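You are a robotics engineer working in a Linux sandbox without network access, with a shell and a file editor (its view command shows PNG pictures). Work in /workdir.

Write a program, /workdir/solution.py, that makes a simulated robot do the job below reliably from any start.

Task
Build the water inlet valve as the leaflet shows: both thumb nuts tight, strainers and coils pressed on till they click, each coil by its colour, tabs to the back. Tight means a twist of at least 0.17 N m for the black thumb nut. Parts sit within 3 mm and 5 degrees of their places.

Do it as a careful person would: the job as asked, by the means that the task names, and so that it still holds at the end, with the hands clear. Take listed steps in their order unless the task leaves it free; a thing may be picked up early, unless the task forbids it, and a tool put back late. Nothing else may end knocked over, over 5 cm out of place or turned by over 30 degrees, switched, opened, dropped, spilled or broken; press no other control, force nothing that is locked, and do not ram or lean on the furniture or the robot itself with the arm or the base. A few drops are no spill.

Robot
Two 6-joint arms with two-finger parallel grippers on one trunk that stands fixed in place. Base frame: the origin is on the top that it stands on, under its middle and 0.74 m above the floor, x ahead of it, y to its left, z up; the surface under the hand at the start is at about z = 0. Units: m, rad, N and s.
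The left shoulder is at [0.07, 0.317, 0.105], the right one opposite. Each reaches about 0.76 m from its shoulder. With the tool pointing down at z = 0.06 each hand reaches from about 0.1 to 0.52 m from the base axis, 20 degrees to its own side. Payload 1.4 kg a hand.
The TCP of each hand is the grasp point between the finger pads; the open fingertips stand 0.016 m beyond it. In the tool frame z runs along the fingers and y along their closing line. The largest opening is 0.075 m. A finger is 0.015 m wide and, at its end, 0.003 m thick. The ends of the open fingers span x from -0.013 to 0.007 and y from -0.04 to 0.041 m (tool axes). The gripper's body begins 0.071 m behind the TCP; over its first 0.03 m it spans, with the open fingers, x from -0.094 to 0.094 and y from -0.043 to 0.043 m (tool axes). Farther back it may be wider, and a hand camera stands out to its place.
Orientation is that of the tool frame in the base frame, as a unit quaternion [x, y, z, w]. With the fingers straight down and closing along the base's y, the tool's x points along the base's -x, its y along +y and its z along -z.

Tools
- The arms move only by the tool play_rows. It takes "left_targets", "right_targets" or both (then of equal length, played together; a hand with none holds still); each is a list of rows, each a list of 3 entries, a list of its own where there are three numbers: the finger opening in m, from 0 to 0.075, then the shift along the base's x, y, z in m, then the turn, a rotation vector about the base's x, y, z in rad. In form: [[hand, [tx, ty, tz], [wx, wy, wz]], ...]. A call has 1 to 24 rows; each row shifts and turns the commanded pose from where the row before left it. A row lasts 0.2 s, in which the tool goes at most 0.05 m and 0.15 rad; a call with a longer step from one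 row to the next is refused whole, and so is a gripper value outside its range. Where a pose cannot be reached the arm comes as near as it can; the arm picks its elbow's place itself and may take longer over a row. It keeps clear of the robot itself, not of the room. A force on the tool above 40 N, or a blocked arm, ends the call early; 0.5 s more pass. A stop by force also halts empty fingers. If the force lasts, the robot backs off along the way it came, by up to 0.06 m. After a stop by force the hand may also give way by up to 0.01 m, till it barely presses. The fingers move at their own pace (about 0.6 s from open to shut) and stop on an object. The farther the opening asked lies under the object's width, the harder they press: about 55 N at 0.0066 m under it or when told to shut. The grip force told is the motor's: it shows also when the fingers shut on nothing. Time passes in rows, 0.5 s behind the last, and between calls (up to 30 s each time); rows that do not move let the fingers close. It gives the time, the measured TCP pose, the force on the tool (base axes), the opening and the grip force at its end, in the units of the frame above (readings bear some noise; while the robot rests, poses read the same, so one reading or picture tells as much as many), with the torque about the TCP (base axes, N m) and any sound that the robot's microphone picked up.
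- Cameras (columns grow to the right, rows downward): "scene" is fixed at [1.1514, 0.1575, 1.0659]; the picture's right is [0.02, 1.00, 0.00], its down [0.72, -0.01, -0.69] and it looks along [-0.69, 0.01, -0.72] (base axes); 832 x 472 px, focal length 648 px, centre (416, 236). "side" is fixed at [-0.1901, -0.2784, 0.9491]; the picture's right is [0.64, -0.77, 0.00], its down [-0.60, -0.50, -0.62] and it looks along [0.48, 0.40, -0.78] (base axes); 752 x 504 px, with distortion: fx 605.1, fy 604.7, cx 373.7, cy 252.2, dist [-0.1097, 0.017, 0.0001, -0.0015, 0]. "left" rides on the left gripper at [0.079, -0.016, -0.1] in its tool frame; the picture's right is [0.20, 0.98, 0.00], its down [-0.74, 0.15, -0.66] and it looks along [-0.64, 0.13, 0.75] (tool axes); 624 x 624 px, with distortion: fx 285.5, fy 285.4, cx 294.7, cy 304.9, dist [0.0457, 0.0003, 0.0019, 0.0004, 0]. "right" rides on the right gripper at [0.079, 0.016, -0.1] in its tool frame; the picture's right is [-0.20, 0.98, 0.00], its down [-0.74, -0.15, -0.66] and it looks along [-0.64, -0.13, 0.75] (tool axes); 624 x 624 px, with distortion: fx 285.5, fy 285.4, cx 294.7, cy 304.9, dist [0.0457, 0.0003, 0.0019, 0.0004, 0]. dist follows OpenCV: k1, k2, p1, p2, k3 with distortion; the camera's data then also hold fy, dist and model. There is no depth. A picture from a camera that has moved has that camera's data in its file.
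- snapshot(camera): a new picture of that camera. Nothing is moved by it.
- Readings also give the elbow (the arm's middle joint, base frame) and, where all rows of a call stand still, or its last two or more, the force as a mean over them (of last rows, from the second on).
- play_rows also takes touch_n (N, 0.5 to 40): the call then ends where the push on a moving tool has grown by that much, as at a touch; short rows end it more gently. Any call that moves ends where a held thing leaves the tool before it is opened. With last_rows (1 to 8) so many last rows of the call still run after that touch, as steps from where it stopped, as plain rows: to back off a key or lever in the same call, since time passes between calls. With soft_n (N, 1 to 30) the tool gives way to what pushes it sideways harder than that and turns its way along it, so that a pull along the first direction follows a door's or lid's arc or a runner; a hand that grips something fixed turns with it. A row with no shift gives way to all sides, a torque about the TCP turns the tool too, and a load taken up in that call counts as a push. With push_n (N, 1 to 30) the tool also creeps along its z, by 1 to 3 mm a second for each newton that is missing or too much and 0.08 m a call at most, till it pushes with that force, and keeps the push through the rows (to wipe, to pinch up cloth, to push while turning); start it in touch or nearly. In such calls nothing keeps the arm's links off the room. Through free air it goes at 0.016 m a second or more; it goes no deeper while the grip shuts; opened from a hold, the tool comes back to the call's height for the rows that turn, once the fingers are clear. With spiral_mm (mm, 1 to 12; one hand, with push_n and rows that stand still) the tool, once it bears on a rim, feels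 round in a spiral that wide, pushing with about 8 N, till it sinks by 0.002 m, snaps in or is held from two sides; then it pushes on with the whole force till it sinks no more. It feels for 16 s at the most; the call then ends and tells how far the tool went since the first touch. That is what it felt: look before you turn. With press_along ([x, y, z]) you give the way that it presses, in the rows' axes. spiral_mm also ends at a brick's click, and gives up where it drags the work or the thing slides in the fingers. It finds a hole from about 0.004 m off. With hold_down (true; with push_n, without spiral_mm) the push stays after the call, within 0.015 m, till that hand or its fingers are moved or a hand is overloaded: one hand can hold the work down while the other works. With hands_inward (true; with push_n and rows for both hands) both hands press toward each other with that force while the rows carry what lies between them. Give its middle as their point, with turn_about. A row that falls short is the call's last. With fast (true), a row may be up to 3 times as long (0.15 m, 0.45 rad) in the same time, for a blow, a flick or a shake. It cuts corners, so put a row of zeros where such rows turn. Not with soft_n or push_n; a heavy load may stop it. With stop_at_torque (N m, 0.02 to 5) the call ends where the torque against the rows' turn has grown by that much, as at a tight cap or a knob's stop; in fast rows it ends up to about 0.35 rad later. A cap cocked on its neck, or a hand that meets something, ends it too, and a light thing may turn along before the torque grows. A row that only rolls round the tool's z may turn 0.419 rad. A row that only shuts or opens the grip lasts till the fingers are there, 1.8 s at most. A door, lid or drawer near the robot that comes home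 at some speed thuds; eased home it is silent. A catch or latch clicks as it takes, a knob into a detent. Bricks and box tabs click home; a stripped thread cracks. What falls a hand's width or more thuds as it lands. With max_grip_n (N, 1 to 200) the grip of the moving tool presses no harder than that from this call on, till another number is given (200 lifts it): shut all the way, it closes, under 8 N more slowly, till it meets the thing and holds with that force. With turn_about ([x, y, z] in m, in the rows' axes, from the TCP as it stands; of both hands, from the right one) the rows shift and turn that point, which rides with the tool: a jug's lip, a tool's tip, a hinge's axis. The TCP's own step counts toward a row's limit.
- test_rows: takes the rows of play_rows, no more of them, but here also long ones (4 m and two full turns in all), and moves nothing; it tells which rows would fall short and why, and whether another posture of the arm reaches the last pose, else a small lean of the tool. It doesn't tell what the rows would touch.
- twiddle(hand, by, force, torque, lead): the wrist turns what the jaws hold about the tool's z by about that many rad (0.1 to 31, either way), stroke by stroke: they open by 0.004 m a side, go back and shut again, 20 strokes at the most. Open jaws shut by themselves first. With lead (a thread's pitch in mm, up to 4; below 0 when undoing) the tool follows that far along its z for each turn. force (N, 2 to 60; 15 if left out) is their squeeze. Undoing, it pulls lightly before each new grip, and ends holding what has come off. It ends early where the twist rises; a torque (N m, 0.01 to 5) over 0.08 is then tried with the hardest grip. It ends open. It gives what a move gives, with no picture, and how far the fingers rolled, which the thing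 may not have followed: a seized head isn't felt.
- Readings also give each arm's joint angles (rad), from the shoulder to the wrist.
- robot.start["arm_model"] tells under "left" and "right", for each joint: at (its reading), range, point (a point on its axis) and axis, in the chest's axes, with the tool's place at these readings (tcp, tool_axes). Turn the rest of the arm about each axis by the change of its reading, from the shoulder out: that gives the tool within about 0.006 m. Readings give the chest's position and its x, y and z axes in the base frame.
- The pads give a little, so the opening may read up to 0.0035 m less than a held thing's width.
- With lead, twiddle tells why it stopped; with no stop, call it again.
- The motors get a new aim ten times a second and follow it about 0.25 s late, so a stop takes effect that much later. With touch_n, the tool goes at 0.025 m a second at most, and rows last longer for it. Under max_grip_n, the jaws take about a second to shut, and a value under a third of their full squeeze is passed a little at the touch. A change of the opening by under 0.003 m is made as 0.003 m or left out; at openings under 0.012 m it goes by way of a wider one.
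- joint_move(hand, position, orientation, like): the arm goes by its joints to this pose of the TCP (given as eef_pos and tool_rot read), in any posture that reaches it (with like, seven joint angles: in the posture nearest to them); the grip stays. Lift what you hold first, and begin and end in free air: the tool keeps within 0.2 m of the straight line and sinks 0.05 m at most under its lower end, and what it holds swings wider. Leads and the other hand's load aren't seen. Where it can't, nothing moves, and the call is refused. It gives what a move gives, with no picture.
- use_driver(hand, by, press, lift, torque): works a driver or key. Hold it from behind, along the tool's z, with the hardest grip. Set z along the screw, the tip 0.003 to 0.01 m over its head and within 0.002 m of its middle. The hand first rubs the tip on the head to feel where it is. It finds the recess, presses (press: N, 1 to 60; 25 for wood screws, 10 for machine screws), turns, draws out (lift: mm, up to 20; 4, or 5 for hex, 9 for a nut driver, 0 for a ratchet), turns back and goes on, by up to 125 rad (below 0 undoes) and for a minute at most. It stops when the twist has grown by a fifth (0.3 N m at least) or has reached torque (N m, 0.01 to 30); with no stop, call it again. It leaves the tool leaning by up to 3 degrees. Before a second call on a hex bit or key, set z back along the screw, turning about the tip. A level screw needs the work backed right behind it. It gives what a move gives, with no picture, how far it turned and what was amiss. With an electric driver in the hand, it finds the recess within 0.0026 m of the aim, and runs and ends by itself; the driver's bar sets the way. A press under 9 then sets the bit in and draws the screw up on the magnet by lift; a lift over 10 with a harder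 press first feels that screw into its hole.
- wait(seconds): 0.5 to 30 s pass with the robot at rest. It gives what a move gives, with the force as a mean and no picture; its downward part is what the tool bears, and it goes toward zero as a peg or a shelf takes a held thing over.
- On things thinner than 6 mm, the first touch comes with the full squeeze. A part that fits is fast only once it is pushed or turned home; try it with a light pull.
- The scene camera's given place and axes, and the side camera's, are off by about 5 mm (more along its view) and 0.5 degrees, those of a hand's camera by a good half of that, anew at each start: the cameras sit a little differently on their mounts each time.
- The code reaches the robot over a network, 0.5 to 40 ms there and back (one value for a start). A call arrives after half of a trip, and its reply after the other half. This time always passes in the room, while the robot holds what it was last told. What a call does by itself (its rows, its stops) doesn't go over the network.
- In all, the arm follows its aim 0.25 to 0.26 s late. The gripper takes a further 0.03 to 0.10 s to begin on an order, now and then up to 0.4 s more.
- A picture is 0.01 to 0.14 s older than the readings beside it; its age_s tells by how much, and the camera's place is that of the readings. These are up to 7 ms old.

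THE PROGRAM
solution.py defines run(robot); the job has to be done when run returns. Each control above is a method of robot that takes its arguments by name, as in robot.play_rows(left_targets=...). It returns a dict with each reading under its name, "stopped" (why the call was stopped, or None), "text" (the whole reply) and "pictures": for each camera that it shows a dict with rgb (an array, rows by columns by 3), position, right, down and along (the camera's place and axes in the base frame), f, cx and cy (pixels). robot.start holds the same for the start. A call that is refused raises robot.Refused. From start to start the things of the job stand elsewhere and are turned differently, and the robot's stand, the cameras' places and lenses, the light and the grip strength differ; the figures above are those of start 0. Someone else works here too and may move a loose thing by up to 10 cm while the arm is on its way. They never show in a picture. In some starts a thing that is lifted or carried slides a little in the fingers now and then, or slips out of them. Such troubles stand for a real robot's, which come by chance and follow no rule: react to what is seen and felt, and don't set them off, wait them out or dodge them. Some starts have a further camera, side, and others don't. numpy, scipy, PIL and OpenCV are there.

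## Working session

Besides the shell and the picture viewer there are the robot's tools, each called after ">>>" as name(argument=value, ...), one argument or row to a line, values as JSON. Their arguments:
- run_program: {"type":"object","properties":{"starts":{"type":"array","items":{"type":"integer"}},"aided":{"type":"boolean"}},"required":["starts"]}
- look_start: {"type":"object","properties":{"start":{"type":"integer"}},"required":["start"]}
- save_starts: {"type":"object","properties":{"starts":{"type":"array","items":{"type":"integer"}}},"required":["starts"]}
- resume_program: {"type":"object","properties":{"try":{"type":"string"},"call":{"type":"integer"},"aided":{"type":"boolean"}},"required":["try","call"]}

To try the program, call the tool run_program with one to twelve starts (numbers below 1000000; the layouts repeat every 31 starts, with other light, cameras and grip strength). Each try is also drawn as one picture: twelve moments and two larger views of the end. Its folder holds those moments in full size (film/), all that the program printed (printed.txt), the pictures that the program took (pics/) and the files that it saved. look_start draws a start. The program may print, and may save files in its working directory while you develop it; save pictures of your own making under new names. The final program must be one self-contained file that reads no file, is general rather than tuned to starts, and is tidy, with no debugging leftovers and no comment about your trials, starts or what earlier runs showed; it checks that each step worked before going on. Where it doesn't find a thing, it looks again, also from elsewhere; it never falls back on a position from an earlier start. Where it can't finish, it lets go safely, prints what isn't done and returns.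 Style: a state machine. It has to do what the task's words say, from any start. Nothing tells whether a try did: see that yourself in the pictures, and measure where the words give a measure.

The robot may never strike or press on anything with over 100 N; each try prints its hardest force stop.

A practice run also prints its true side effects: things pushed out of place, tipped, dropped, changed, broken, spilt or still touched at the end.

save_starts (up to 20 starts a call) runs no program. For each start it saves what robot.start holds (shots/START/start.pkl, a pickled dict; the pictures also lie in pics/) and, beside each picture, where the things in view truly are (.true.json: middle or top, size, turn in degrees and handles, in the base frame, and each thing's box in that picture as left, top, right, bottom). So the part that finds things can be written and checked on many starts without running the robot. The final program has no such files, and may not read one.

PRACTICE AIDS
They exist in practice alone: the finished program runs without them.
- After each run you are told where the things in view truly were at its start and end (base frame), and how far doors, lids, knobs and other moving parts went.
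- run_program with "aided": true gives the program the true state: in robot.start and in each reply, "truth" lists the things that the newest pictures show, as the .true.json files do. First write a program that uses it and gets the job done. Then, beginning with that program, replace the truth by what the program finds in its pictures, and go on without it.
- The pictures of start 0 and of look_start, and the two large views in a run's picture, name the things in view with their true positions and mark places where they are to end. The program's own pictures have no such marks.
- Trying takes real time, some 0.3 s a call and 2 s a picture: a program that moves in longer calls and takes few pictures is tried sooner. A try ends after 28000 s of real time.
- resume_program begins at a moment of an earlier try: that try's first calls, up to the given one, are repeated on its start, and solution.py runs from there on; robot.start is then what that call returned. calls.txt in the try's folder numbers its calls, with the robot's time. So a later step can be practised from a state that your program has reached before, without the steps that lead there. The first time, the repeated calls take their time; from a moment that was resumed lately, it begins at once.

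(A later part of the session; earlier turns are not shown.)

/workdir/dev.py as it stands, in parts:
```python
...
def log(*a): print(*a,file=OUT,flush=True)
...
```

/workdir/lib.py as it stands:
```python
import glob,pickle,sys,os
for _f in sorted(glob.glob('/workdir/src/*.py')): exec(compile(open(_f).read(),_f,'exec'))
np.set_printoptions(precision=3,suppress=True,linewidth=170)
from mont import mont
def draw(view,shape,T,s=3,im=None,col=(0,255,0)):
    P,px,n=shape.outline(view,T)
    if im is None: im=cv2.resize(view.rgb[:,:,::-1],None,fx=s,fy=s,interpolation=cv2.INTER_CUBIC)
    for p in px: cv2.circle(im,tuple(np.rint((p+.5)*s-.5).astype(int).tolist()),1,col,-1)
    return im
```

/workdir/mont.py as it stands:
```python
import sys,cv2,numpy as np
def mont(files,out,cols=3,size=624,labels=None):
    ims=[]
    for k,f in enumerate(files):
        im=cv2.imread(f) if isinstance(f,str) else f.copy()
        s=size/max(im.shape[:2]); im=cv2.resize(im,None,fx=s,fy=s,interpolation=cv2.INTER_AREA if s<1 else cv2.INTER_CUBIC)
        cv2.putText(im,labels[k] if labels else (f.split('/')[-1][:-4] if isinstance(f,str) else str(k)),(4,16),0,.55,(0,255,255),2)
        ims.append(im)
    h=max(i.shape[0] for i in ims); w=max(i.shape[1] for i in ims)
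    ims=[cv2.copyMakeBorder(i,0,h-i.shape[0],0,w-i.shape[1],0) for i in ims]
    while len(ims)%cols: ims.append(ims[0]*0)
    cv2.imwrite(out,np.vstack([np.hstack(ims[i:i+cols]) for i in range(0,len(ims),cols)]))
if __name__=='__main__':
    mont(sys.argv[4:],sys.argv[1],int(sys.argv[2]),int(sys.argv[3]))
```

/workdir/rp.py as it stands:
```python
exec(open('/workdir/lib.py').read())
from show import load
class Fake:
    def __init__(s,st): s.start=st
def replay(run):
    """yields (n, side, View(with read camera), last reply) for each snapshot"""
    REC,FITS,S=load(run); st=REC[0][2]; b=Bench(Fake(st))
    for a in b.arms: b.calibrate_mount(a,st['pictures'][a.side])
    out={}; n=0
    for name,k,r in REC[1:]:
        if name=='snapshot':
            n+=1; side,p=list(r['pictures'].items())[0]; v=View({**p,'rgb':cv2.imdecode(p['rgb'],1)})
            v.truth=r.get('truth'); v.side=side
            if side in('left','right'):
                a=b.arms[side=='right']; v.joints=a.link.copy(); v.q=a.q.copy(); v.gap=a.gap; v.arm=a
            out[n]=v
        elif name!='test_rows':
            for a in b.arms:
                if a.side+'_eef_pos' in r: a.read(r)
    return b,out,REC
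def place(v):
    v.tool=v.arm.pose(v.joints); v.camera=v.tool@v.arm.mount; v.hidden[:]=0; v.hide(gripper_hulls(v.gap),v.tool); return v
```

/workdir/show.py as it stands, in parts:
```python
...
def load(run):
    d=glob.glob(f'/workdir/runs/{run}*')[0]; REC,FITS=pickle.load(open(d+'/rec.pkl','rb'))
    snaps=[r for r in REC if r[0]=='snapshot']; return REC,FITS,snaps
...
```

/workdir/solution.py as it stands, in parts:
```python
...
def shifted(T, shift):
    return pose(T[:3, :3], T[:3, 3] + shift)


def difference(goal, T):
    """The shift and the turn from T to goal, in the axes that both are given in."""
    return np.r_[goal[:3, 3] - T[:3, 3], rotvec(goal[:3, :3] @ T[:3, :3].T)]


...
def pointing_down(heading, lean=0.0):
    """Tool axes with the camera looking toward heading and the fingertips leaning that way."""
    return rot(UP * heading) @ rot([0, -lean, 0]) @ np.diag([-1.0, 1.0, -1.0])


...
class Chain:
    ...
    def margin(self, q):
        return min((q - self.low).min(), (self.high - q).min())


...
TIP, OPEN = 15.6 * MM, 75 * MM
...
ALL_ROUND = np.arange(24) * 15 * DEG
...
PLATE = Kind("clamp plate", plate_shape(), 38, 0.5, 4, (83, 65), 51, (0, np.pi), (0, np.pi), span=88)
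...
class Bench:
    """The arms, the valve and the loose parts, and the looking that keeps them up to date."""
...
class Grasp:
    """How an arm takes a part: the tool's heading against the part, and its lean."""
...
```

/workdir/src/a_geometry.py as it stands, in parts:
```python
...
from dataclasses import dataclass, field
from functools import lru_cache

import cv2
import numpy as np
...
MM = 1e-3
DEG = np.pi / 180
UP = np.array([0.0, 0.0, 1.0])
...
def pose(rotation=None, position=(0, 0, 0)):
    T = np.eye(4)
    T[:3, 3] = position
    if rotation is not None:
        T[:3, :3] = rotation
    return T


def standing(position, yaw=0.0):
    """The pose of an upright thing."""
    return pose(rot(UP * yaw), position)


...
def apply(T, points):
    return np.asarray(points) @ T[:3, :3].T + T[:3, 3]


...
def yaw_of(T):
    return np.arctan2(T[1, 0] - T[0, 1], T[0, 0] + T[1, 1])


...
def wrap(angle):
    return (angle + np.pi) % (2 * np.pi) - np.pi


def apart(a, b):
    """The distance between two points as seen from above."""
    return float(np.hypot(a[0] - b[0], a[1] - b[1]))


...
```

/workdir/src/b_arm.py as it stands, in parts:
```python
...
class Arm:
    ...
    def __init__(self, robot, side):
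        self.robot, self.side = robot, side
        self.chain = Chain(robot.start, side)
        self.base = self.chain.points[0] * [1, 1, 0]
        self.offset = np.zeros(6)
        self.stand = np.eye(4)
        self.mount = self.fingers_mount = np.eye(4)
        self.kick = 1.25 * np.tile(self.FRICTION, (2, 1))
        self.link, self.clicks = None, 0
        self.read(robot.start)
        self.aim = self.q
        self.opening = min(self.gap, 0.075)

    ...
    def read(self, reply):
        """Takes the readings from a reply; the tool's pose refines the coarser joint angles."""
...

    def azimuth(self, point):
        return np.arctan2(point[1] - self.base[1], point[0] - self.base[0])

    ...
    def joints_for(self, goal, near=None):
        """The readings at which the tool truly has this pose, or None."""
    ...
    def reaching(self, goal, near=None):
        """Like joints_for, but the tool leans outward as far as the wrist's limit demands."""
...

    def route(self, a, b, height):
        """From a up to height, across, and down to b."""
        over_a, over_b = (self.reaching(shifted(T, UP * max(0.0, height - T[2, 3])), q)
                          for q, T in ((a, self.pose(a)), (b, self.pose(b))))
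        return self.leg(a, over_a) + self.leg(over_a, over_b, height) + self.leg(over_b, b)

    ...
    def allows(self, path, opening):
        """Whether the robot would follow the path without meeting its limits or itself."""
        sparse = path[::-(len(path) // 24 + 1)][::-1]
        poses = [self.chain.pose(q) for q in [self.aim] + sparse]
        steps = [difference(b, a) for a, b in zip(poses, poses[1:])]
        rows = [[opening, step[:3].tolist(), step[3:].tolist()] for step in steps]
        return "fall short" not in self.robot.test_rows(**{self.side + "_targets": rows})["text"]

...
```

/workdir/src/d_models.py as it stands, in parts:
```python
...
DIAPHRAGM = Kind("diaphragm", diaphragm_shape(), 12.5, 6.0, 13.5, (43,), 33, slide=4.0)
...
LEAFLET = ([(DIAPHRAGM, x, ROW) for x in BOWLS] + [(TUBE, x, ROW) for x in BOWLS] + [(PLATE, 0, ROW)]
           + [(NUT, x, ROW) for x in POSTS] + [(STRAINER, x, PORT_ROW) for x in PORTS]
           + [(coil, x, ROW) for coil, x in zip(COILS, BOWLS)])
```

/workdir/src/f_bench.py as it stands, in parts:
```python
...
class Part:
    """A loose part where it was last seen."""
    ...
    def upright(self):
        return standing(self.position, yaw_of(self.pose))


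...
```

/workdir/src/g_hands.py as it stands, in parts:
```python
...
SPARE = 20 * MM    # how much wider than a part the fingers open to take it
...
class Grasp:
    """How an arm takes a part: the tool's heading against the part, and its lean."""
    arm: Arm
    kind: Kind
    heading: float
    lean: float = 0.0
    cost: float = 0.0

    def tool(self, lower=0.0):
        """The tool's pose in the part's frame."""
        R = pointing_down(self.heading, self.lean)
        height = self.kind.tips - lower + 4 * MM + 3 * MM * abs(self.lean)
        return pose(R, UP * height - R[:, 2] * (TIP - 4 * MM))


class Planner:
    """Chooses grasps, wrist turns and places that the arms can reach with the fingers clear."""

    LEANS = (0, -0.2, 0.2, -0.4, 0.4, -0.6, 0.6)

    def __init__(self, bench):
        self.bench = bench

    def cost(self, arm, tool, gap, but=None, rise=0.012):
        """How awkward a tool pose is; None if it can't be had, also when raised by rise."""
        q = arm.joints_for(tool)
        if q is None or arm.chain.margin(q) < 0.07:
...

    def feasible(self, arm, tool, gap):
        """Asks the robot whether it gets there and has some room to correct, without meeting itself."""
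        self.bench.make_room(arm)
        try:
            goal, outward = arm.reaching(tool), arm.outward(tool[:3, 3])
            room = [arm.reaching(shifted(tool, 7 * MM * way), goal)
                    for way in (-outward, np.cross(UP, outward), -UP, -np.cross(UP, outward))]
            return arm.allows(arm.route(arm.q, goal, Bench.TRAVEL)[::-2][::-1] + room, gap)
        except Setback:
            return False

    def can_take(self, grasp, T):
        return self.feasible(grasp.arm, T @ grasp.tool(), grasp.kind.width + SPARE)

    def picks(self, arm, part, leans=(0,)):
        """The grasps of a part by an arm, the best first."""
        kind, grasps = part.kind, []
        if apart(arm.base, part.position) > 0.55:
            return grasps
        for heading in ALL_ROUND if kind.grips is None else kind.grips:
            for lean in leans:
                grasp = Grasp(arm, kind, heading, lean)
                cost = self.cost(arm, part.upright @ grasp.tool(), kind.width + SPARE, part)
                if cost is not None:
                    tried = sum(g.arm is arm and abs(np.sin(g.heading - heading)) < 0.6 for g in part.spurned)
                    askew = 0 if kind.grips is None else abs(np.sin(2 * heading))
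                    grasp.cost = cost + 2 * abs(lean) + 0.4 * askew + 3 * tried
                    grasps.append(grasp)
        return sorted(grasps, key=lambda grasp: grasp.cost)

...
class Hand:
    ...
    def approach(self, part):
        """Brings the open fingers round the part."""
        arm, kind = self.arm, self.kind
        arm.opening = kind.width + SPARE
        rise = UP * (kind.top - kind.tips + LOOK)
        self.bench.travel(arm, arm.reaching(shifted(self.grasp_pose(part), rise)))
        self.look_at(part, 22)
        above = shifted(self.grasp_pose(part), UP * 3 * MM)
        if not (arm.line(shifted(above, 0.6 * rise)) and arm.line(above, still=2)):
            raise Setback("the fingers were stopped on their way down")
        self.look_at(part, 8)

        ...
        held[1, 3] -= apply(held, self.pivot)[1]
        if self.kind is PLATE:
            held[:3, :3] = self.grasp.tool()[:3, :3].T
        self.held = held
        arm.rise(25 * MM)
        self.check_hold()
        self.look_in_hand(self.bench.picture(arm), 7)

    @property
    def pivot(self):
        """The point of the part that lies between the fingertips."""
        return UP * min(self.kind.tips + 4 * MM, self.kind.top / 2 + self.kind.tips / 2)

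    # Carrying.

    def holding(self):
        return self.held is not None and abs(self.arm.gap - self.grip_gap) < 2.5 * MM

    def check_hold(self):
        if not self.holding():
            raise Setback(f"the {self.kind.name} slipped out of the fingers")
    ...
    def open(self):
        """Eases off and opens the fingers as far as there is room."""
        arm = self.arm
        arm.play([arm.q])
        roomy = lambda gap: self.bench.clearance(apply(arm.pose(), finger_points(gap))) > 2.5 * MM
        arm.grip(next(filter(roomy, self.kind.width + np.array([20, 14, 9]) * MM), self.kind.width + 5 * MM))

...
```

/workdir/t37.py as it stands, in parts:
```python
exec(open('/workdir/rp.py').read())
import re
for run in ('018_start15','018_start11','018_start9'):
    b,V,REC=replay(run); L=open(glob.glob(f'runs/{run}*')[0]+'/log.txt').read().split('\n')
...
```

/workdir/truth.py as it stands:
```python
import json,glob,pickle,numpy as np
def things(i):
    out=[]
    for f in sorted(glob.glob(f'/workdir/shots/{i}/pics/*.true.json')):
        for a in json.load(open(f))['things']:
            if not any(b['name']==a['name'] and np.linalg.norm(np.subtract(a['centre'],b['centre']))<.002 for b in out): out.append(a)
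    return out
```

```bash
cd /workdir && cat > t38.py <<'E'
exec(open('/workdir/rp.py').read())
b,V,REC=replay('018_start9')
b.valve=standing([.212,-.053,0],3.1); P=Planner(b); a=b.arms[0]; a.stand=pose(None,[-.0258,.0013,.0009]); a.offset=np.array([0,-.29,-.14,-1.46,.54,2.35])*DEG
b.trays=[standing([.258,.218,0],92*DEG)]
p=Part(DIAPHRAGM,standing([.089,.364,0])); az=a.azimuth(p.position); print(az)
G=P.picks(a,p,P.LEANS); print(len(G))
for g in G[:30]:
    q=a.joints_for(p.upright@g.tool())
    try: r=len(a.route(a.q,q,.135))
    except Setback as e: r=e
    print('%.0f'%(wrap(g.heading-az)/DEG),g.lean,'%.2f'%g.cost,q,r)
E
python t38.py
```

```text
1.1453466894248543
111
-21 0 0.01 [-0.829 -0.531  2.629  1.071  1.561 -0.085] a pose is out of the arm's reach
-6 0 0.01 [-0.92  -0.534  2.63   1.072  1.561  0.086] a pose is out of the arm's reach
-36 0 0.04 [-0.739 -0.539  2.633  1.075  1.561 -0.257] a pose is out of the arm's reach
9 0 0.04 [-1.009 -0.547  2.636  1.079  1.561  0.259] a pose is out of the arm's reach
24 0 0.07 [-1.096 -0.57   2.646  1.093  1.561  0.433] a pose is out of the arm's reach
-66 0 0.09 [-0.565 -0.586  2.652  1.103  1.562 -0.607] a pose is out of the arm's reach
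39 0 0.09 [-1.179 -0.604  2.659  1.113  1.561  0.612] a pose is out of the arm's reach
-81 0 0.12 [-0.485 -0.625  2.667  1.127  1.562 -0.788] a pose is out of the arm's reach
54 0 0.12 [-1.256 -0.648  2.675  1.141  1.561  0.797] a pose is out of the arm's reach
-96 0 0.15 [-0.413 -0.674  2.684  1.159  1.562 -0.978] a pose is out of the arm's reach
69 0 0.15 [-1.324 -0.701  2.693  1.177  1.561  0.991] a pose is out of the arm's reach
-111 0 0.18 [-0.352 -0.732  2.702  1.199  1.562 -1.179] a pose is out of the arm's reach
84 0 0.18 [-1.376 -0.763  2.71   1.221  1.561  1.2  ] a pose is out of the arm's reach
-51 0 0.22 [-0.651 -0.558  2.64   1.086  1.561 -0.43 ] a pose is out of the arm's reach
-126 0 0.25 [-0.31  -0.798  2.719  1.248  1.562 -1.398] a pose is out of the arm's reach
99 0 0.33 [-1.407 -0.832  2.727  1.274  1.561  1.432] a pose is out of the arm's reach
-6 -0.2 0.41 [-0.947 -0.268  2.537  1.099  1.541  0.057] a pose is out of the arm's reach
-21 -0.2 0.41 [-0.82  -0.264  2.535  1.098  1.568 -0.075] a pose is out of the arm's reach
-21 0.2 0.42 [-0.847 -0.826  2.708  1.086  1.549 -0.101] 14
-6 0.2 0.42 [-0.869 -0.826  2.708  1.088  1.597  0.134] 14
9 -0.2 0.43 [-1.074 -0.285  2.549  1.1    1.515  0.19 ] a pose is out of the arm's reach
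-36 -0.2 0.43 [-0.693 -0.275  2.542  1.099  1.595 -0.207] a pose is out of the arm's reach
-141 0 0.45 [-0.296 -0.869  2.735  1.303  1.562 -1.646] a pose is out of the arm's reach
24 -0.2 0.45 [-1.2   -0.316  2.569  1.103  1.489  0.322] a pose is out of the arm's reach
-36 0.2 0.45 [-0.825 -0.825  2.708  1.094  1.502 -0.337] 14
9 0.2 0.46 [-0.89  -0.823  2.707  1.101  1.642  0.37 ] a pose is out of the arm's reach
39 -0.2 0.47 [-1.327 -0.362  2.596  1.111  1.465  0.456] a pose is out of the arm's reach
-51 0.2 0.49 [-0.804 -0.822  2.706  1.112  1.459 -0.575] 14
54 -0.2 0.49 [-1.452 -0.423  2.63   1.124  1.442  0.591] a pose is out of the arm's reach
-81 -0.2 0.49 [-0.314 -0.392  2.613  1.116  1.67  -0.608] a pose is out of the arm's reach
```

```bash
cd /workdir && cat > t39.py <<'E'
exec(open('/workdir/lib.py').read())
from truth import things
for i in range(31):
    T=things(i); v=next(a for a in T if a['name']=='valve body'); W=standing(v['centre'][:2]+[0],v['yaw']*DEG)
    base=min(((.06,.3),(.06,-.3)),key=lambda b:apart(b,v['centre']))
    r=[apart(base,apply(W,[x*MM,y*MM,0])) for k,x,y in LEAFLET]
    near=sorted((min(apart(b,a['centre']) for b in((.06,.3),(.06,-.3))),a['name']) for a in T if 'tray' not in a['name'] and 'valve' not in a['name'])
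    print(i,'L' if base[1]>0 else 'R','seats r %.3f-%.3f'%(min(r),max(r)),'valve',v['centre'][:2],v['yaw'],'nearest %.3f %s'%near[0],'farthest %.3f %s'%near[-1],len(near))
E
python t39.py
```

```text
0 L seats r 0.251-0.377 valve [0.334, 0.183] -162.0 nearest 0.178 diaphragm farthest 0.440 black thumb nut 14
1 L seats r 0.184-0.292 valve [0.25, 0.189] -158.0 nearest 0.188 diaphragm farthest 0.445 black thumb nut 14
2 R seats r 0.221-0.389 valve [0.261, -0.078] 34.0 nearest 0.116 diaphragm farthest 0.321 strainer 14
3 L seats r 0.244-0.349 valve [0.323, 0.203] -145.0 nearest 0.210 diaphragm farthest 0.445 black thumb nut 14
4 L seats r 0.158-0.309 valve [0.271, 0.192] 5.0 nearest 0.216 diaphragm farthest 0.445 black thumb nut 14
5 L seats r 0.144-0.317 valve [0.253, 0.169] -21.0 nearest 0.196 white coil farthest 0.445 black thumb nut 14
6 L seats r 0.175-0.346 valve [0.303, 0.199] -7.0 nearest 0.144 diaphragm farthest 0.445 black thumb nut 14
7 L seats r 0.213-0.270 valve [0.262, 0.178] 43.0 nearest 0.196 white coil farthest 0.445 black thumb nut 14
8 R seats r 0.203-0.373 valve [0.251, -0.08] -149.0 nearest 0.127 diaphragm farthest 0.321 strainer 14
9 R seats r 0.249-0.346 valve [0.232, -0.053] 178.0 nearest 0.087 diaphragm farthest 0.321 strainer 14
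10 L seats r 0.248-0.366 valve [0.339, 0.162] 22.0 nearest 0.216 diaphragm farthest 0.445 black thumb nut 14
11 L seats r 0.157-0.261 valve [0.241, 0.197] 24.0 nearest 0.216 diaphragm farthest 0.445 black thumb nut 14
12 L seats r 0.216-0.348 valve [0.317, 0.175] 16.0 nearest 0.216 diaphragm farthest 0.445 black thumb nut 14
13 L seats r 0.216-0.348 valve [0.318, 0.178] 17.0 nearest 0.141 diaphragm farthest 0.445 black thumb nut 14
14 L seats r 0.215-0.319 valve [0.304, 0.185] 29.0 nearest 0.161 diaphragm farthest 0.445 black thumb nut 14
15 R seats r 0.253-0.334 valve [0.239, -0.077] -23.0 nearest 0.139 diaphragm farthest 0.321 strainer 14
16 L seats r 0.138-0.313 valve [0.252, 0.184] 150.0 nearest 0.216 diaphragm farthest 0.445 black thumb nut 14
17 R seats r 0.188-0.363 valve [0.224, -0.076] -136.0 nearest 0.119 diaphragm farthest 0.321 strainer 14
18 L seats r 0.217-0.387 valve [0.339, 0.195] -32.0 nearest 0.198 white coil farthest 0.445 black thumb nut 14
19 R seats r 0.265-0.384 valve [0.271, -0.047] -178.0 nearest 0.118 diaphragm farthest 0.363 black thumb nut 14
20 L seats r 0.221-0.385 valve [0.336, 0.192] -39.0 nearest 0.178 diaphragm farthest 0.446 black thumb nut 14
21 L seats r 0.171-0.334 valve [0.3, 0.211] 3.0 nearest 0.171 diaphragm farthest 0.445 black thumb nut 14
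22 L seats r 0.227-0.351 valve [0.337, 0.205] 27.0 nearest 0.188 diaphragm farthest 0.445 black thumb nut 14
23 R seats r 0.289-0.375 valve [0.29, -0.073] -26.0 nearest 0.102 diaphragm farthest 0.368 black thumb nut 14
24 L seats r 0.216-0.352 valve [0.302, 0.181] -171.0 nearest 0.150 diaphragm farthest 0.445 black thumb nut 14
25 L seats r 0.184-0.358 valve [0.324, 0.231] -3.0 nearest 0.130 diaphragm farthest 0.445 black thumb nut 14
26 R seats r 0.233-0.381 valve [0.237, -0.044] -159.0 nearest 0.095 diaphragm farthest 0.321 strainer 14
27 R seats r 0.191-0.367 valve [0.29, -0.14] -152.0 nearest 0.182 red coil farthest 0.407 diaphragm 14
28 L seats r 0.171-0.334 valve [0.288, 0.21] 176.0 nearest 0.170 diaphragm farthest 0.445 black thumb nut 14
29 L seats r 0.196-0.370 valve [0.331, 0.211] -8.0 nearest 0.173 diaphragm farthest 0.445 black thumb nut 14
30 L seats r 0.194-0.317 valve [0.275, 0.199] -164.0 nearest 0.206 white coil farthest 0.445 black thumb nut 14
```

```bash
cd /workdir && cat > x4.py <<'E'
def experiment(R):
    b=Bench(R); a=b.arms[0]; out={}; az=-0.3
    def test(T,r,gap):
        pre=shifted(T,[(.22-r)*np.cos(az),(.22-r)*np.sin(az),0])
        qs=[a.joints_for(X) for X in(pre,T)]
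        if any(q is None for q in qs): return 'none',0
        P=[a.chain.pose(q) for q in [a.aim]+qs]; rows=[[gap,d[:3].tolist(),d[3:].tolist()] for d in (difference(y,x) for x,y in zip(P,P[1:]))]
        return R.test_rows(left_targets=rows)['text'],a.chain.margin(qs[1])
    for r in (.115,.13,.145,.16,.175):
        for h in range(-120,121,30):
            for z in (.05,.08,.11,.14):
                out[r,h,z]=test(pose(pointing_down(az+h*DEG),a.base+[r*np.cos(az),r*np.sin(az),z]),r,.04)
    o2={}; az=.8
    for r in (.075,.085):
        for aside in (0,.02):
          for h in (-90,-75,-60,-45):
            for lean in (-.25,-.5,-.65,-.8):
                g=Grasp(a,DIAPHRAGM,az+h*DEG,lean); T=standing(a.base+[r*np.cos(az),r*np.sin(az),0])@g.tool()@pose(None,[0,aside,0])
                o2[r,aside,h,lean]=test(T,r,.0325+2*aside)
    pickle.dump((out,o2),open('map.pkl','wb'))
E
cat src/*.py dev.py x4.py > solution.py
```

```text
(no output)
```

>>> run_program(
  starts=[9],
)

```text
start 9: the program ran to its end; ended at 10 s after 244 calls; force stops 0; side effects: none; picture: runs/020_start9/film.png
truly, at the start (base frame, m): valve body middle [0.232, -0.053, 0.033], turned 178.0 degrees; diaphragm middle [0.121, 0.362, 0.007], turned 71.0 degrees; guide tube middle [0.276, 0.28, 0.027], turned -90.0 degrees; diaphragm middle [0.109, 0.186, 0.007], turned -159.0 degrees; guide tube middle [0.276, 0.21, 0.027], turned -90.0 degrees; diaphragm middle [0.206, 0.14, 0.011], turned -90.0 degrees; guide tube middle [0.276, 0.14, 0.027], turned -90.0 degrees; clamp plate middle [0.304, -0.35, 0.018], turned -90.0 degrees; black thumb nut middle [0.371, -0.29, 0.011], turned -90.0 degrees; strainer middle [0.346, 0.225, 0.013], turned -90.0 degrees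; black thumb nut middle [0.371, -0.37, 0.011], turned -90.0 degrees; strainer middle [0.346, 0.155, 0.013], turned -90.0 degrees; red coil middle [0.208, -0.378, 0.019], turned -126.0 degrees; white coil middle [0.226, -0.453, 0.019], turned 125.0 degrees; blue coil middle [0.21, -0.278, 0.019], turned -90.0 degrees; coil tray middle [0.284, -0.35, 0.008], turned -90.0 degrees
truly, at the end (base frame, m): valve body middle [0.232, -0.053, 0.033], turned 178.0 degrees; diaphragm middle [0.121, 0.362, 0.007], turned 71.0 degrees; guide tube middle [0.276, 0.28, 0.027], turned -90.0 degrees; diaphragm middle [0.109, 0.186, 0.007], turned -159.0 degrees; guide tube middle [0.276, 0.21, 0.027], turned -90.0 degrees; diaphragm middle [0.206, 0.14, 0.011], turned -90.0 degrees; guide tube middle [0.276, 0.14, 0.027], turned -90.0 degrees; clamp plate middle [0.304, -0.35, 0.018], turned -90.0 degrees; black thumb nut middle [0.371, -0.29, 0.011], turned -90.0 degrees; strainer middle [0.346, 0.225, 0.013], turned -90.0 degrees; black thumb nut middle [0.371, -0.37, 0.011], turned -90.0 degrees; strainer middle [0.346, 0.155, 0.013], turned -90.0 degrees; red coil middle [0.208, -0.378, 0.019], turned -126.0 degrees; white coil middle [0.226, -0.453, 0.019], turned 125.0 degrees; blue coil middle [0.21, -0.278, 0.019], turned -90.0 degrees; coil tray middle [0.284, -0.35, 0.008], turned -90.0 degrees
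```

```bash
cd /workdir; python - <<'E'
import pickle,re
M,N=pickle.load(open('runs/020_start9/map.pkl','rb'))
def f(t,m):
    s=re.search(r'short by ([\d.]+)',t); return '  - ' if t=='none' else ' ok ' if not s else '%3.0f%s'%(float(s.group(1))*1e3,'b' if 'body' in t else 'j')
for r in (.115,.13,.145,.16,.175):
    print('r',r)
    for z in (.05,.08,.11,.14): print('  %5.2f'%z,*[f(*M[r,h,z]) for h in range(-120,121,30)])
for r in (.075,.085):
    for a in (0,.02):
        print(r,a)
        for lean in (-.25,-.5,-.65,-.8): print('  %5.2f'%lean,*[f(*N[r,a,h,lean]) for h in (-90,-75,-60,-45)])
E
```

```text
r 0.115
   0.05  37b  13b   6b  31b  38b  ok    4b  16b  35b
   0.08  25b   3b  ok    4b  10b  ok   ok    6b  23b
   0.11   3b  ok   ok   ok   ok   ok   ok   ok   ok 
   0.14  30j   6j  ok   ok   ok   ok   ok    5j  28j
r 0.13
   0.05  22b  ok   ok   17b  23b  ok   ok   ok   19b
   0.08  10b  ok   ok   ok   ok   ok   ok   ok    8b
   0.11  ok   ok   ok   ok   ok   ok   ok   ok   ok 
   0.14  13j  ok   ok   ok   ok   ok   ok   ok   12j
r 0.145
   0.05   6b  ok   ok   ok    7b  ok   ok   ok    5b
   0.08  ok   ok   ok   ok   ok   ok   ok   ok   ok 
   0.11  ok   ok   ok   ok   ok   ok   ok   ok   ok 
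   0.14  ok   ok   ok   ok   ok   ok   ok   ok   ok 
r 0.16
   0.05  ok   ok   ok   ok   ok   ok   ok   ok   ok 
   0.08  ok   ok   ok   ok   ok   ok   ok   ok   ok 
   0.11  ok   ok   ok   ok   ok   ok   ok   ok   ok 
   0.14  ok   ok   ok   ok   ok   ok   ok   ok   ok 
r 0.175
   0.05  ok   ok   ok   ok   ok   ok   ok   ok   ok 
   0.08  ok   ok   ok   ok   ok   ok   ok   ok   ok 
   0.11  ok   ok   ok   ok   ok   ok   ok   ok   ok 
   0.14  ok   ok   ok   ok   ok   ok   ok   ok   ok 
0.075 0
  -0.25  48b  41b  23b  48b
  -0.50  40b  21b  29b  33b
  -0.65  31b  21b  24b  20b
  -0.80  23b  22b  15b   6b
0.075 0.02
  -0.25  27b  23b  12b  23b
  -0.50  20b   6b   8b  17b
  -0.65  11b  ok    6b   8b
  -0.80   3b  ok   ok   ok 
0.085 0
  -0.25  38b  30b  13b  38b
  -0.50  30b  10b  18b  22b
  -0.65  20b  11b  14b  10b
  -0.80  13b  12b   4b  ok 
0.085 0.02
  -0.25  18b  13b  ok   13b
  -0.50  10b  ok   ok    7b
  -0.65  ok   ok   ok   ok 
  -0.80  ok   ok   ok   ok 
```

```bash
cd /workdir && python - <<'E'
def sub(f,*pairs):
    s=open(f).read()
    for a,b in zip(pairs[::2],pairs[1::2]):
        assert s.count(a)==1,(f,s.count(a),a)
        s=s.replace(a,b)
    open(f,'w').write(s)
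open('ed.py','w').write('''def sub(f,*pairs):
    s=open(f).read()
    for a,b in zip(pairs[::2],pairs[1::2]):
        assert s.count(a)==1,(f,s.count(a),a)
        s=s.replace(a,b)
    open(f,'w').write(s)
''')
sub('src/b_arm.py',
"        self.base = self.chain.points[0] * [1, 1, 0]\n","",
"    def azimuth(self, point):","""    @property
    def base(self):
        return apply(self.stand, self.chain.points[0]) * [1, 1, 0]

    def azimuth(self, point):""",
'''        over_a, over_b = (self.reaching(shifted(T, UP * max(0.0, height - T[2, 3])), q)
                          for q, T in ((a, self.pose(a)), (b, self.pose(b))))
''','''        over_a, over_b = self.above(a, height), self.above(b, height)
''',
'''    def route(self, a, b, height):''','''    def above(self, q, height):
        """The posture over q at that height, or a little farther out if q is close to the base."""
        T = self.pose(q)
        outward = self.outward(T[:3, 3]) * max(0.0, 0.15 - apart(T[:3, 3], self.base))
        return self.reaching(shifted(T, outward + UP * max(0.0, height - T[2, 3])), q)

    def route(self, a, b, height):''')
sub('src/g_hands.py',
'''    """How an arm takes a part: the tool's heading against the part, and its lean."""''','''    """How an arm takes a part: the tool's heading against the part, and its lean.  Where the tool
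    has to stand aside, along the closing line, one finger draws the part in as they shut."""''',
"    cost: float = 0.0\n\n","""    aside: float = 0.0
    cost: float = 0.0

    @property
    def opening(self):
        return self.kind.width + SPARE + 2 * abs(self.aside)

""",
"return pose(R, UP * height - R[:, 2] * (TIP - 4 * MM))","return pose(R, UP * height - R[:, 2] * (TIP - 4 * MM) + R[:, 1] * self.aside)",
"LEANS = (0, -0.2, 0.2, -0.4, 0.4, -0.6, 0.6)","LEANS = (0, -0.23, 0.23, -0.46, 0.46, -0.69)",
'''    def feasible(self, arm, tool, gap):''','''    def feasible(self, arm, tool, gap, rise=0.03):''',
'''            return arm.allows(arm.route(arm.q, goal, Bench.TRAVEL)[::-2][::-1] + room, gap)''','''            way = arm.route(arm.q, arm.reaching(shifted(tool, UP * rise), goal), Bench.TRAVEL)
            return arm.allows(way[::-2][::-1] + [goal] + room, gap)''',
"T @ grasp.tool(), grasp.kind.width + SPARE)","T @ grasp.tool(), grasp.opening)",
'''        for heading in ALL_ROUND if kind.grips is None else kind.grips:
            for lean in leans:
                grasp = Grasp(arm, kind, heading, lean)
                cost = self.cost(arm, part.upright @ grasp.tool(), kind.width + SPARE, part)
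                if cost is not None:
                    tried = sum(g.arm is arm and abs(np.sin(g.heading - heading)) < 0.6 for g in part.spurned)
                    askew = 0 if kind.grips is None else abs(np.sin(2 * heading))
                    grasp.cost = cost + 2 * abs(lean) + 0.4 * askew + 3 * tried
                    grasps.append(grasp)
''','''        cramped = len(leans) > 1 and kind is not PLATE and apart(arm.base, part.position) < 0.14
        for heading in ALL_ROUND if kind.grips is None else kind.grips:
            outward = np.sign(np.sin(arm.azimuth(part.position) - yaw_of(part.pose) - heading))
            for lean, aside in product(leans, (0, outward * (OPEN - kind.width - SPARE) / 2)[:1 + cramped]):
                grasp = Grasp(arm, kind, heading, lean, aside)
                cost = self.cost(arm, part.upright @ grasp.tool(), grasp.opening, part)
                if cost is not None:
                    tried = sum(g.arm is arm and abs(np.sin(g.heading - heading)) < 0.6 for g in part.spurned)
                    askew = 0 if kind.grips is None else abs(np.sin(2 * heading))
                    grasp.cost = cost + 2 * abs(lean) + 40 * abs(aside) + 0.4 * askew + 3 * tried
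                    grasps.append(grasp)
''',
"        arm.opening = kind.width + SPARE\n","        arm.opening = self.grasp.opening\n")
sub('src/a_geometry.py',"from functools import lru_cache\n","from functools import lru_cache\nfrom itertools import product\n")
E
cat >> t38.py <<'E'
print([('%.0f'%(wrap(g.heading-az)/DEG),g.lean,round(g.aside,3),round(apart((p.upright@g.tool())[:3,3],a.base),3)) for g in G if g.lean==-.69 and g.aside])
E
python t38.py | tail -8 | cut -c1-600; cat src/*.py dev.py > solution.py
```

```text
41 -0.23 0.51 [-1.212 -0.279  2.557  1.107  1.481  0.309] 18
-19 0.23 0.51 [-0.844 -0.869  2.717  1.1    1.49  -0.353] 14
26 0.23 0.52 [-0.864 -0.865  2.716  1.108  1.66   0.393] 15
56 -0.23 0.53 [-1.343 -0.325  2.586  1.113  1.454  0.438] 20
131 0 0.53 [-1.401 -0.904  2.741  1.332  1.561  1.7  ] 30
71 -0.23 0.55 [-1.474 -0.387  2.622  1.123  1.428  0.567] 22
-64 -0.23 0.55 [-0.295 -0.355  2.604  1.117  1.682 -0.586] 17
[('41', -0.69, np.float64(-0.021), 0.103), ('56', -0.69, np.float64(-0.021), 0.105), ('71', -0.69, np.float64(-0.021), 0.106), ('86', -0.69, np.float64(-0.021), 0.105), ('101', -0.69, np.float64(-0.021), 0.103), ('116', -0.69, np.float64(-0.021), 0.1), ('-4', -0.69, np.float64(0.021), 0.094), ('-19', -0.69, np.float64(0.021), 0.099), ('131', -0.69, np.float64(-0.021), 0.096), ('-94', -0.69, np.float64(0.021), 0.104), ('-109', -0.69, np.float64(0.021), 0.102), ('-34', -0.69, np.float64(0.021), 0.102)]
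```

>>> run_program(
  starts=[0,9,16,23],
  aided=true,
)

```text
start 0: the program ran to its end; ended at 685 s after 551 calls; force stops 0; side effects: none; picture: runs/021_start0/film.png
truly, at the start (base frame, m): valve body middle [0.334, 0.183, 0.033], turned -162.0 degrees; diaphragm middle [0.167, 0.442, 0.007], turned 27.0 degrees; guide tube middle [0.326, 0.53, 0.027], turned -90.0 degrees; diaphragm middle [0.164, 0.538, 0.007], turned -103.0 degrees; guide tube middle [0.326, 0.46, 0.027], turned -90.0 degrees; diaphragm middle [0.256, 0.39, 0.011], turned -90.0 degrees; guide tube middle [0.326, 0.39, 0.027], turned -90.0 degrees; clamp plate middle [0.349, -0.1, 0.018], turned -89.0 degrees; black thumb nut middle [0.414, -0.039, 0.011], turned -89.0 degrees; strainer middle [0.396, 0.475, 0.013], turned -90.0 degrees; black thumb nut middle [0.416, -0.119, 0.011], turned -89.0 degrees; strainer middle [0.396, 0.405, 0.013], turned -90.0 degrees; red coil middle [0.254, -0.103, 0.019], turned -89.0 degrees; white coil middle [0.262, -0.185, 0.019], turned -142.0 degrees; blue coil middle [0.253, -0.031, 0.019], turned -89.0 degrees; seal tray middle [0.334, 0.46, 0.007], turned -90.0 degrees
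truly, at the end (base frame, m): valve body middle [0.334, 0.183, 0.033], turned -162.0 degrees; diaphragm middle [0.381, 0.184, 0.04], turned -127.0 degrees; guide tube middle [0.326, 0.53, 0.027], turned -90.0 degrees; diaphragm middle [0.338, 0.17, 0.054], turned 113.0 degrees; guide tube middle [0.326, 0.46, 0.027], turned -90.0 degrees; diaphragm middle [0.338, 0.17, 0.04], turned -174.0 degrees; guide tube middle [0.326, 0.39, 0.027], turned -90.0 degrees; clamp plate middle [0.349, -0.1, 0.018], turned -89.0 degrees; black thumb nut middle [0.414, -0.039, 0.011], turned -89.0 degrees; strainer middle [0.396, 0.475, 0.013], turned -90.0 degrees; black thumb nut middle [0.416, -0.119, 0.011], turned -89.0 degrees; strainer middle [0.396, 0.405, 0.013], turned -90.0 degrees; red coil middle [0.254, -0.103, 0.019], turned -89.0 degrees; white coil middle [0.262, -0.185, 0.019], turned -142.0 degrees; blue coil middle [0.253, -0.031, 0.019], turned -89.0 degrees; seal tray middle [0.334, 0.46, 0.007], turned -90.0 degrees
Setback: the diaphragm is no longer where it was.
Setback: the diaphragm at +0 mm does not go in.
Setback: the diaphragm at +0 mm does not go in.
Setback: no diaphragm is to be seen.
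Setback: no diaphragm is to be seen.
Not done: diaphragm at +0 mm, diaphragm at +46 mm, guide tube at -46 mm, guide tube at +0 mm, guide tube at +46 mm, clamp plate at +0 mm, thumb nut at -88 mm, thumb nut at +88 mm, strainer at -23 mm, strainer at +23 mm, red coil at -46 mm, white coil at +0 mm, blue coil at +46 mm

start 9: the program ran to its end; ended at 691 s after 619 calls; force stops 0; side effects: none; picture: runs/021_start9/film.png
truly, at the start (base frame, m): valve body middle [0.232, -0.053, 0.033], turned 178.0 degrees; diaphragm middle [0.121, 0.362, 0.007], turned 71.0 degrees; guide tube middle [0.276, 0.28, 0.027], turned -90.0 degrees; diaphragm middle [0.109, 0.186, 0.007], turned -159.0 degrees; guide tube middle [0.276, 0.21, 0.027], turned -90.0 degrees; diaphragm middle [0.206, 0.14, 0.011], turned -90.0 degrees; guide tube middle [0.276, 0.14, 0.027], turned -90.0 degrees; clamp plate middle [0.304, -0.35, 0.018], turned -90.0 degrees; black thumb nut middle [0.371, -0.29, 0.011], turned -90.0 degrees; strainer middle [0.346, 0.225, 0.013], turned -90.0 degrees; black thumb nut middle [0.371, -0.37, 0.011], turned -90.0 degrees; strainer middle [0.346, 0.155, 0.013], turned -90.0 degrees; red coil middle [0.208, -0.378, 0.019], turned -126.0 degrees; white coil middle [0.226, -0.453, 0.019], turned 125.0 degrees; blue coil middle [0.21, -0.278, 0.019], turned -90.0 degrees; coil tray middle [0.284, -0.35, 0.008], turned -90.0 degrees
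truly, at the end (base frame, m): valve body middle [0.232, -0.053, 0.033], turned 178.0 degrees; diaphragm middle [0.121, 0.362, 0.007], turned 71.0 degrees; guide tube middle [0.276, 0.28, 0.027], turned -90.0 degrees; diaphragm middle [0.231, -0.067, 0.045], turned -24.0 degrees; guide tube middle [0.276, 0.21, 0.027], turned -90.0 degrees; diaphragm middle [0.277, -0.07, 0.04], turned -151.0 degrees; guide tube middle [0.276, 0.14, 0.027], turned -90.0 degrees; clamp plate middle [0.304, -0.35, 0.018], turned -90.0 degrees; black thumb nut middle [0.371, -0.29, 0.011], turned -90.0 degrees; strainer middle [0.346, 0.225, 0.013], turned -90.0 degrees; black thumb nut middle [0.371, -0.37, 0.011], turned -90.0 degrees; strainer middle [0.346, 0.155, 0.013], turned -90.0 degrees; red coil middle [0.208, -0.378, 0.019], turned -126.0 degrees; white coil middle [0.226, -0.453, 0.019], turned 125.0 degrees; blue coil middle [0.21, -0.278, 0.019], turned -90.0 degrees; coil tray middle [0.284, -0.35, 0.008], turned -90.0 degrees
Setback: the diaphragm at +0 mm stops short.
Setback: no diaphragm can be brought to its seat.
Setback: no diaphragm is to be seen.
Setback: no diaphragm is to be seen.
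Not done: diaphragm at +0 mm, diaphragm at +46 mm, guide tube at -46 mm, guide tube at +0 mm, guide tube at +46 mm, clamp plate at +0 mm, thumb nut at -88 mm, thumb nut at +88 mm, strainer at -23 mm, strainer at +23 mm, red coil at -46 mm, white coil at +0 mm, blue coil at +46 mm

start 16: the program ran to its end; ended at 805 s after 638 calls; force stops 0; side effects: none; picture: runs/021_start16/film.png
truly, at the start (base frame, m): valve body middle [0.252, 0.184, 0.033], turned 150.0 degrees; diaphragm middle [0.245, 0.463, 0.011], turned 133.0 degrees; guide tube middle [0.326, 0.53, 0.027], turned -90.0 degrees; diaphragm middle [0.182, 0.509, 0.007], turned -35.0 degrees; guide tube middle [0.326, 0.46, 0.027], turned -90.0 degrees; diaphragm middle [0.256, 0.39, 0.011], turned -90.0 degrees; guide tube middle [0.326, 0.39, 0.027], turned -90.0 degrees; clamp plate middle [0.354, -0.1, 0.018], turned -90.0 degrees; black thumb nut middle [0.421, -0.04, 0.011], turned -90.0 degrees; strainer middle [0.396, 0.475, 0.013], turned -90.0 degrees; black thumb nut middle [0.421, -0.12, 0.011], turned -90.0 degrees; strainer middle [0.396, 0.405, 0.013], turned -90.0 degrees; red coil middle [0.234, -0.079, 0.019], turned -3.0 degrees; white coil middle [0.269, -0.185, 0.019], turned 17.0 degrees; blue coil middle [0.26, -0.028, 0.019], turned -90.0 degrees; coil tray middle [0.334, -0.1, 0.008], turned -90.0 degrees
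truly, at the end (base frame, m): valve body middle [0.252, 0.184, 0.033], turned 150.0 degrees; diaphragm middle [0.247, 0.172, 0.054], turned -33.0 degrees; guide tube middle [0.326, 0.53, 0.027], turned -90.0 degrees; diaphragm middle [0.245, 0.172, 0.04], turned 38.0 degrees; guide tube middle [0.326, 0.46, 0.027], turned -90.0 degrees; diaphragm middle [0.285, 0.15, 0.04], turned 114.0 degrees; guide tube middle [0.326, 0.39, 0.027], turned -90.0 degrees; clamp plate middle [0.354, -0.1, 0.018], turned -90.0 degrees; black thumb nut middle [0.421, -0.04, 0.011], turned -90.0 degrees; strainer middle [0.396, 0.475, 0.013], turned -90.0 degrees; black thumb nut middle [0.421, -0.12, 0.011], turned -90.0 degrees; strainer middle [0.396, 0.405, 0.013], turned -90.0 degrees; red coil middle [0.234, -0.079, 0.019], turned -3.0 degrees; white coil middle [0.269, -0.185, 0.019], turned 17.0 degrees; blue coil middle [0.26, -0.028, 0.019], turned -90.0 degrees; seal tray middle [0.334, 0.46, 0.007], turned -90.0 degrees
Setback: the diaphragm is no longer where it was.
Setback: the diaphragm at +0 mm does not go in.
Setback: the diaphragm at +0 mm does not go in.
Setback: no diaphragm is to be seen.
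Setback: no diaphragm is to be seen.
Not done: diaphragm at +0 mm, diaphragm at +46 mm, guide tube at -46 mm, guide tube at +0 mm, guide tube at +46 mm, clamp plate at +0 mm, thumb nut at -88 mm, thumb nut at +88 mm, strainer at -23 mm, strainer at +23 mm, red coil at -46 mm, white coil at +0 mm, blue coil at +46 mm

start 23: the program ran to its end; ended at 1860 s after 1290 calls; force stops 0; side effects: none; picture: runs/021_start23/film.png
truly, at the start (base frame, m): valve body middle [0.29, -0.073, 0.033], turned -26.0 degrees; diaphragm middle [0.124, 0.221, 0.007], turned -11.0 degrees; guide tube middle [0.326, 0.28, 0.027], turned -90.0 degrees; diaphragm middle [0.256, 0.21, 0.011], turned -90.0 degrees; guide tube middle [0.326, 0.21, 0.027], turned -90.0 degrees; diaphragm middle [0.256, 0.14, 0.011], turned -90.0 degrees; guide tube middle [0.326, 0.14, 0.027], turned -90.0 degrees; clamp plate middle [0.354, -0.35, 0.018], turned -90.0 degrees; black thumb nut middle [0.421, -0.29, 0.011], turned -90.0 degrees; strainer middle [0.396, 0.225, 0.013], turned -90.0 degrees; black thumb nut middle [0.421, -0.37, 0.011], turned -90.0 degrees; strainer middle [0.396, 0.155, 0.013], turned -90.0 degrees; red coil middle [0.239, -0.368, 0.019], turned -48.0 degrees; white coil middle [0.269, -0.458, 0.019], turned -15.0 degrees; blue coil middle [0.26, -0.278, 0.019], turned -90.0 degrees; coil tray middle [0.334, -0.35, 0.008], turned -90.0 degrees
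truly, at the end (base frame, m): valve body middle [0.29, -0.073, 0.033], turned -26.0 degrees; diaphragm middle [0.296, -0.061, 0.04], turned -127.0 degrees; guide tube middle [0.337, -0.081, 0.06], turned 151.0 degrees; diaphragm middle [0.337, -0.081, 0.04], turned 152.0 degrees; guide tube middle [0.295, -0.06, 0.06], turned 154.0 degrees; diaphragm middle [0.254, -0.04, 0.04], turned 154.0 degrees; guide tube middle [0.255, -0.04, 0.06], turned 155.0 degrees; clamp plate middle [0.296, -0.06, 0.053], turned 154.0 degrees; black thumb nut middle [0.217, -0.022, 0.061], turned -51.0 degrees; strainer middle [0.298, -0.109, 0.034], turned 64.0 degrees; black thumb nut middle [0.375, -0.099, 0.061], turned -40.0 degrees; strainer middle [0.256, -0.089, 0.034], turned 64.0 degrees; red coil middle [0.256, -0.037, 0.07], turned -27.0 degrees; white coil middle [0.297, -0.057, 0.07], turned -26.0 degrees; blue coil middle [0.339, -0.077, 0.07], turned -27.0 degrees; coil tray middle [0.334, -0.35, 0.008], turned -90.0 degrees
The valve is built.
```

```bash
cd /workdir; cat > lg.sh <<'E'
#!/bin/bash
# lg.sh RUN [pattern] : condensed log
for d in runs/$1*; do echo "## $d $(stat -c %y $d/log.txt | cut -c12-19)"; grep -E "${2:-=====|SETBACK|ENTER False|TIGHTEN|Traceback|Error|^calls|stopped|heard}" $d/log.txt | cut -c1-${3:-130}; done
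E
chmod +x lg.sh; ./lg.sh 021 "SETBACK|ENTER False|TIGHTEN|Traceback|Error|^calls|heard"
```

```text
## runs/021_start0 00:42:04
SETBACK in pick: the diaphragm is no longer where it was [call 135 pic 32]
 ENTER False [ 0.53 -0.58  3.95] F [0.  0.  0.5]
 ENTER False [ 0.91 -0.56  3.82] F [ 0.  -0.3 -1.1]
 ENTER False [-0.52  0.15 -0.37] F [ 0.2 -0.9  0.1]
 ENTER False [-0.27 -0.25  0.17] F [ 0.8 -1.   0.3]
 ENTER False [ 0.1   0.14 -0.45] F [0.7 0.  0.8]
 ENTER False [ 0.33 -0.02  3.17] F [-0.7 -0.4  0.7]
 ENTER False [1.2  0.08 3.76] F [-0.6 -1.   0.6]
 ENTER False [0.96 0.21 4.  ] F [ 0.5 -0.4  0.5]
 ENTER False [0.89 0.05 3.99] F [0.6 0.  0.5]
 ENTER False [ 0.55 -0.35  1.63] F [0.4 0.  0.5]
 ENTER False [0.97 0.07 4.69] F [ 0.4 -1.  -0.3]
SETBACK in insert: the diaphragm at +0 mm does not go in [call 301 pic 64]
 ENTER False [0.43 1.21 4.84] F [-0.3 -0.2 -0.5]
 ENTER False [0.95 0.78 3.21] F [ 0.   0.3 -0.3]
 ENTER False [0.04 0.39 3.54] F [ 0.9 -1.7 -1.2]
 ENTER False [0.48 0.32 3.82] F [-1.4 -0.7 -0.6]
 ENTER False [0.57 0.47 4.97] F [ 1.1 -0.3  0.5]
 ENTER False [0.85 0.31 4.57] F [ 0.1 -0.1 -0.3]
SETBACK in insert: the diaphragm at +0 mm does not go in [call 460 pic 85]
SETBACK in choose: no diaphragm is to be seen [call 472 pic 87]
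SETBACK in choose: no diaphragm is to be seen [call 549 pic 105]
calls 551 pictures 105 t 685.0 cpu 47.696993995
## runs/021_start16 00:44:08
SETBACK in pick: the diaphragm is no longer where it was [call 127 pic 29]
 ENTER False [0.75 0.08 4.97] F [ 0.5 -1.3 -0.2]
 ENTER False [ 0.99 -0.2   5.06] F [-0.3  0.6  0.4]
 ENTER False [0.36 0.47 2.11] F [-0.4  0.8 -0.7]
 ENTER False [ 0.91 -0.11  4.26] F [ 0.2 -0.7 -0.3]
 ENTER False [ 0.79 -0.14  3.36] F [-0.6 -0.2  0.2]
 ENTER False [1.86 0.23 6.92] F [-0.4  0.  -0.1]
 ENTER False [ 2.04 -0.53  7.05] F [-1.  -0.4  0. ]
 ENTER False [ 1.78 -0.36  7.36] F [-0.5 -0.3  0.4]
 ENTER False [1.81 0.69 6.14] F [ 1.5 -0.2 -0.3]
 ENTER False [ 2.27 -0.56  6.68] F [0.4 0.1 0.4]
 ENTER False [2.21 0.74 7.28] F [-0.2 -0.6 -0.1]
SETBACK in insert: the diaphragm at +0 mm does not go in [call 335 pic 72]
 ENTER False [2.35 1.59 7.53] F [0.9 0.7 0.6]
 ENTER False [3.21 0.44 9.61] F [ 0.  -0.2  0.4]
 ENTER False [2.78 0.29 8.35] F [-0.3 -0.1  0.2]
 ENTER False [3.54 0.44 8.52] F [-0.1 -0.3  1.1]
 ENTER False [2.36 1.02 8.49] F [ 0.3 -0.7 -0.1]
 ENTER False [2.9  0.33 7.7 ] F [0.1 0.3 0.2]
SETBACK in insert: the diaphragm at +0 mm does not go in [call 509 pic 98]
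SETBACK in choose: no diaphragm is to be seen [call 534 pic 103]
SETBACK in choose: no diaphragm is to be seen [call 635 pic 126]
calls 638 pictures 126 t 805.2 cpu 57.159326526
## runs/021_start23 01:16:56
 ENTER False [-0.16 -0.12  0.66] F [0.7 0.  0.3]
 ENTER False [-0.01 -0.19 -1.36] F [0.3 0.7 0.2]
 ENTER False [0.82 0.02 2.08] F [ 0.3  0.7 -0.6]
 ENTER False [-0.31 -0.08 -1.11] F [-0.5 -0.2  0.2]
 ENTER False [0.48 0.12 1.82] F [1.9 1.3 0.1]
 ENTER False [-0.62 -0.17 -1.68] F [ 0.5  0.7 -0.7]
 ENTER False [-0.45 -0.22 -2.04] F [0.9 0.6 0.3]
 ENTER False [ 0.27 -0.2   1.66] F [ 1.7  1.3 -0.4]
 TIGHTEN 0.46 swing 0.07
 ENTER False [-0.24 -0.24 -1.24] F [1.4 0.8 0.5]
 TIGHTEN 0.52 swing -0.01
   [1053 t=1578.6] play_rows {} None ['heard: snap']
   [1126 t=1675.5] play_rows {} None ['heard: snap']
   [1177 t=1734.5] play_rows {} None ['heard: snap']
   [1243 t=1802.3] play_rows {} None ['heard: snap']
   [1282 t=1847.3] play_rows {} None ['heard: snap']
calls 1290 pictures 176 t 1859.6 cpu 50.230327705
## runs/021_start9 00:40:05
 ENTER False [0.63 0.2  2.68] F [-0.7  0.2  0.1]
 ENTER False [0.96 0.18 2.71] F [ 0.1  0.6 -0.3]
SETBACK in insert: the diaphragm at +0 mm stops short [call 268 pic 52]
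SETBACK in choose: no diaphragm can be brought to its seat [call 437 pic 55]
SETBACK in choose: no diaphragm is to be seen [call 525 pic 76]
SETBACK in choose: no diaphragm is to be seen [call 616 pic 97]
calls 619 pictures 97 t 691.4 cpu 70.194041437
```

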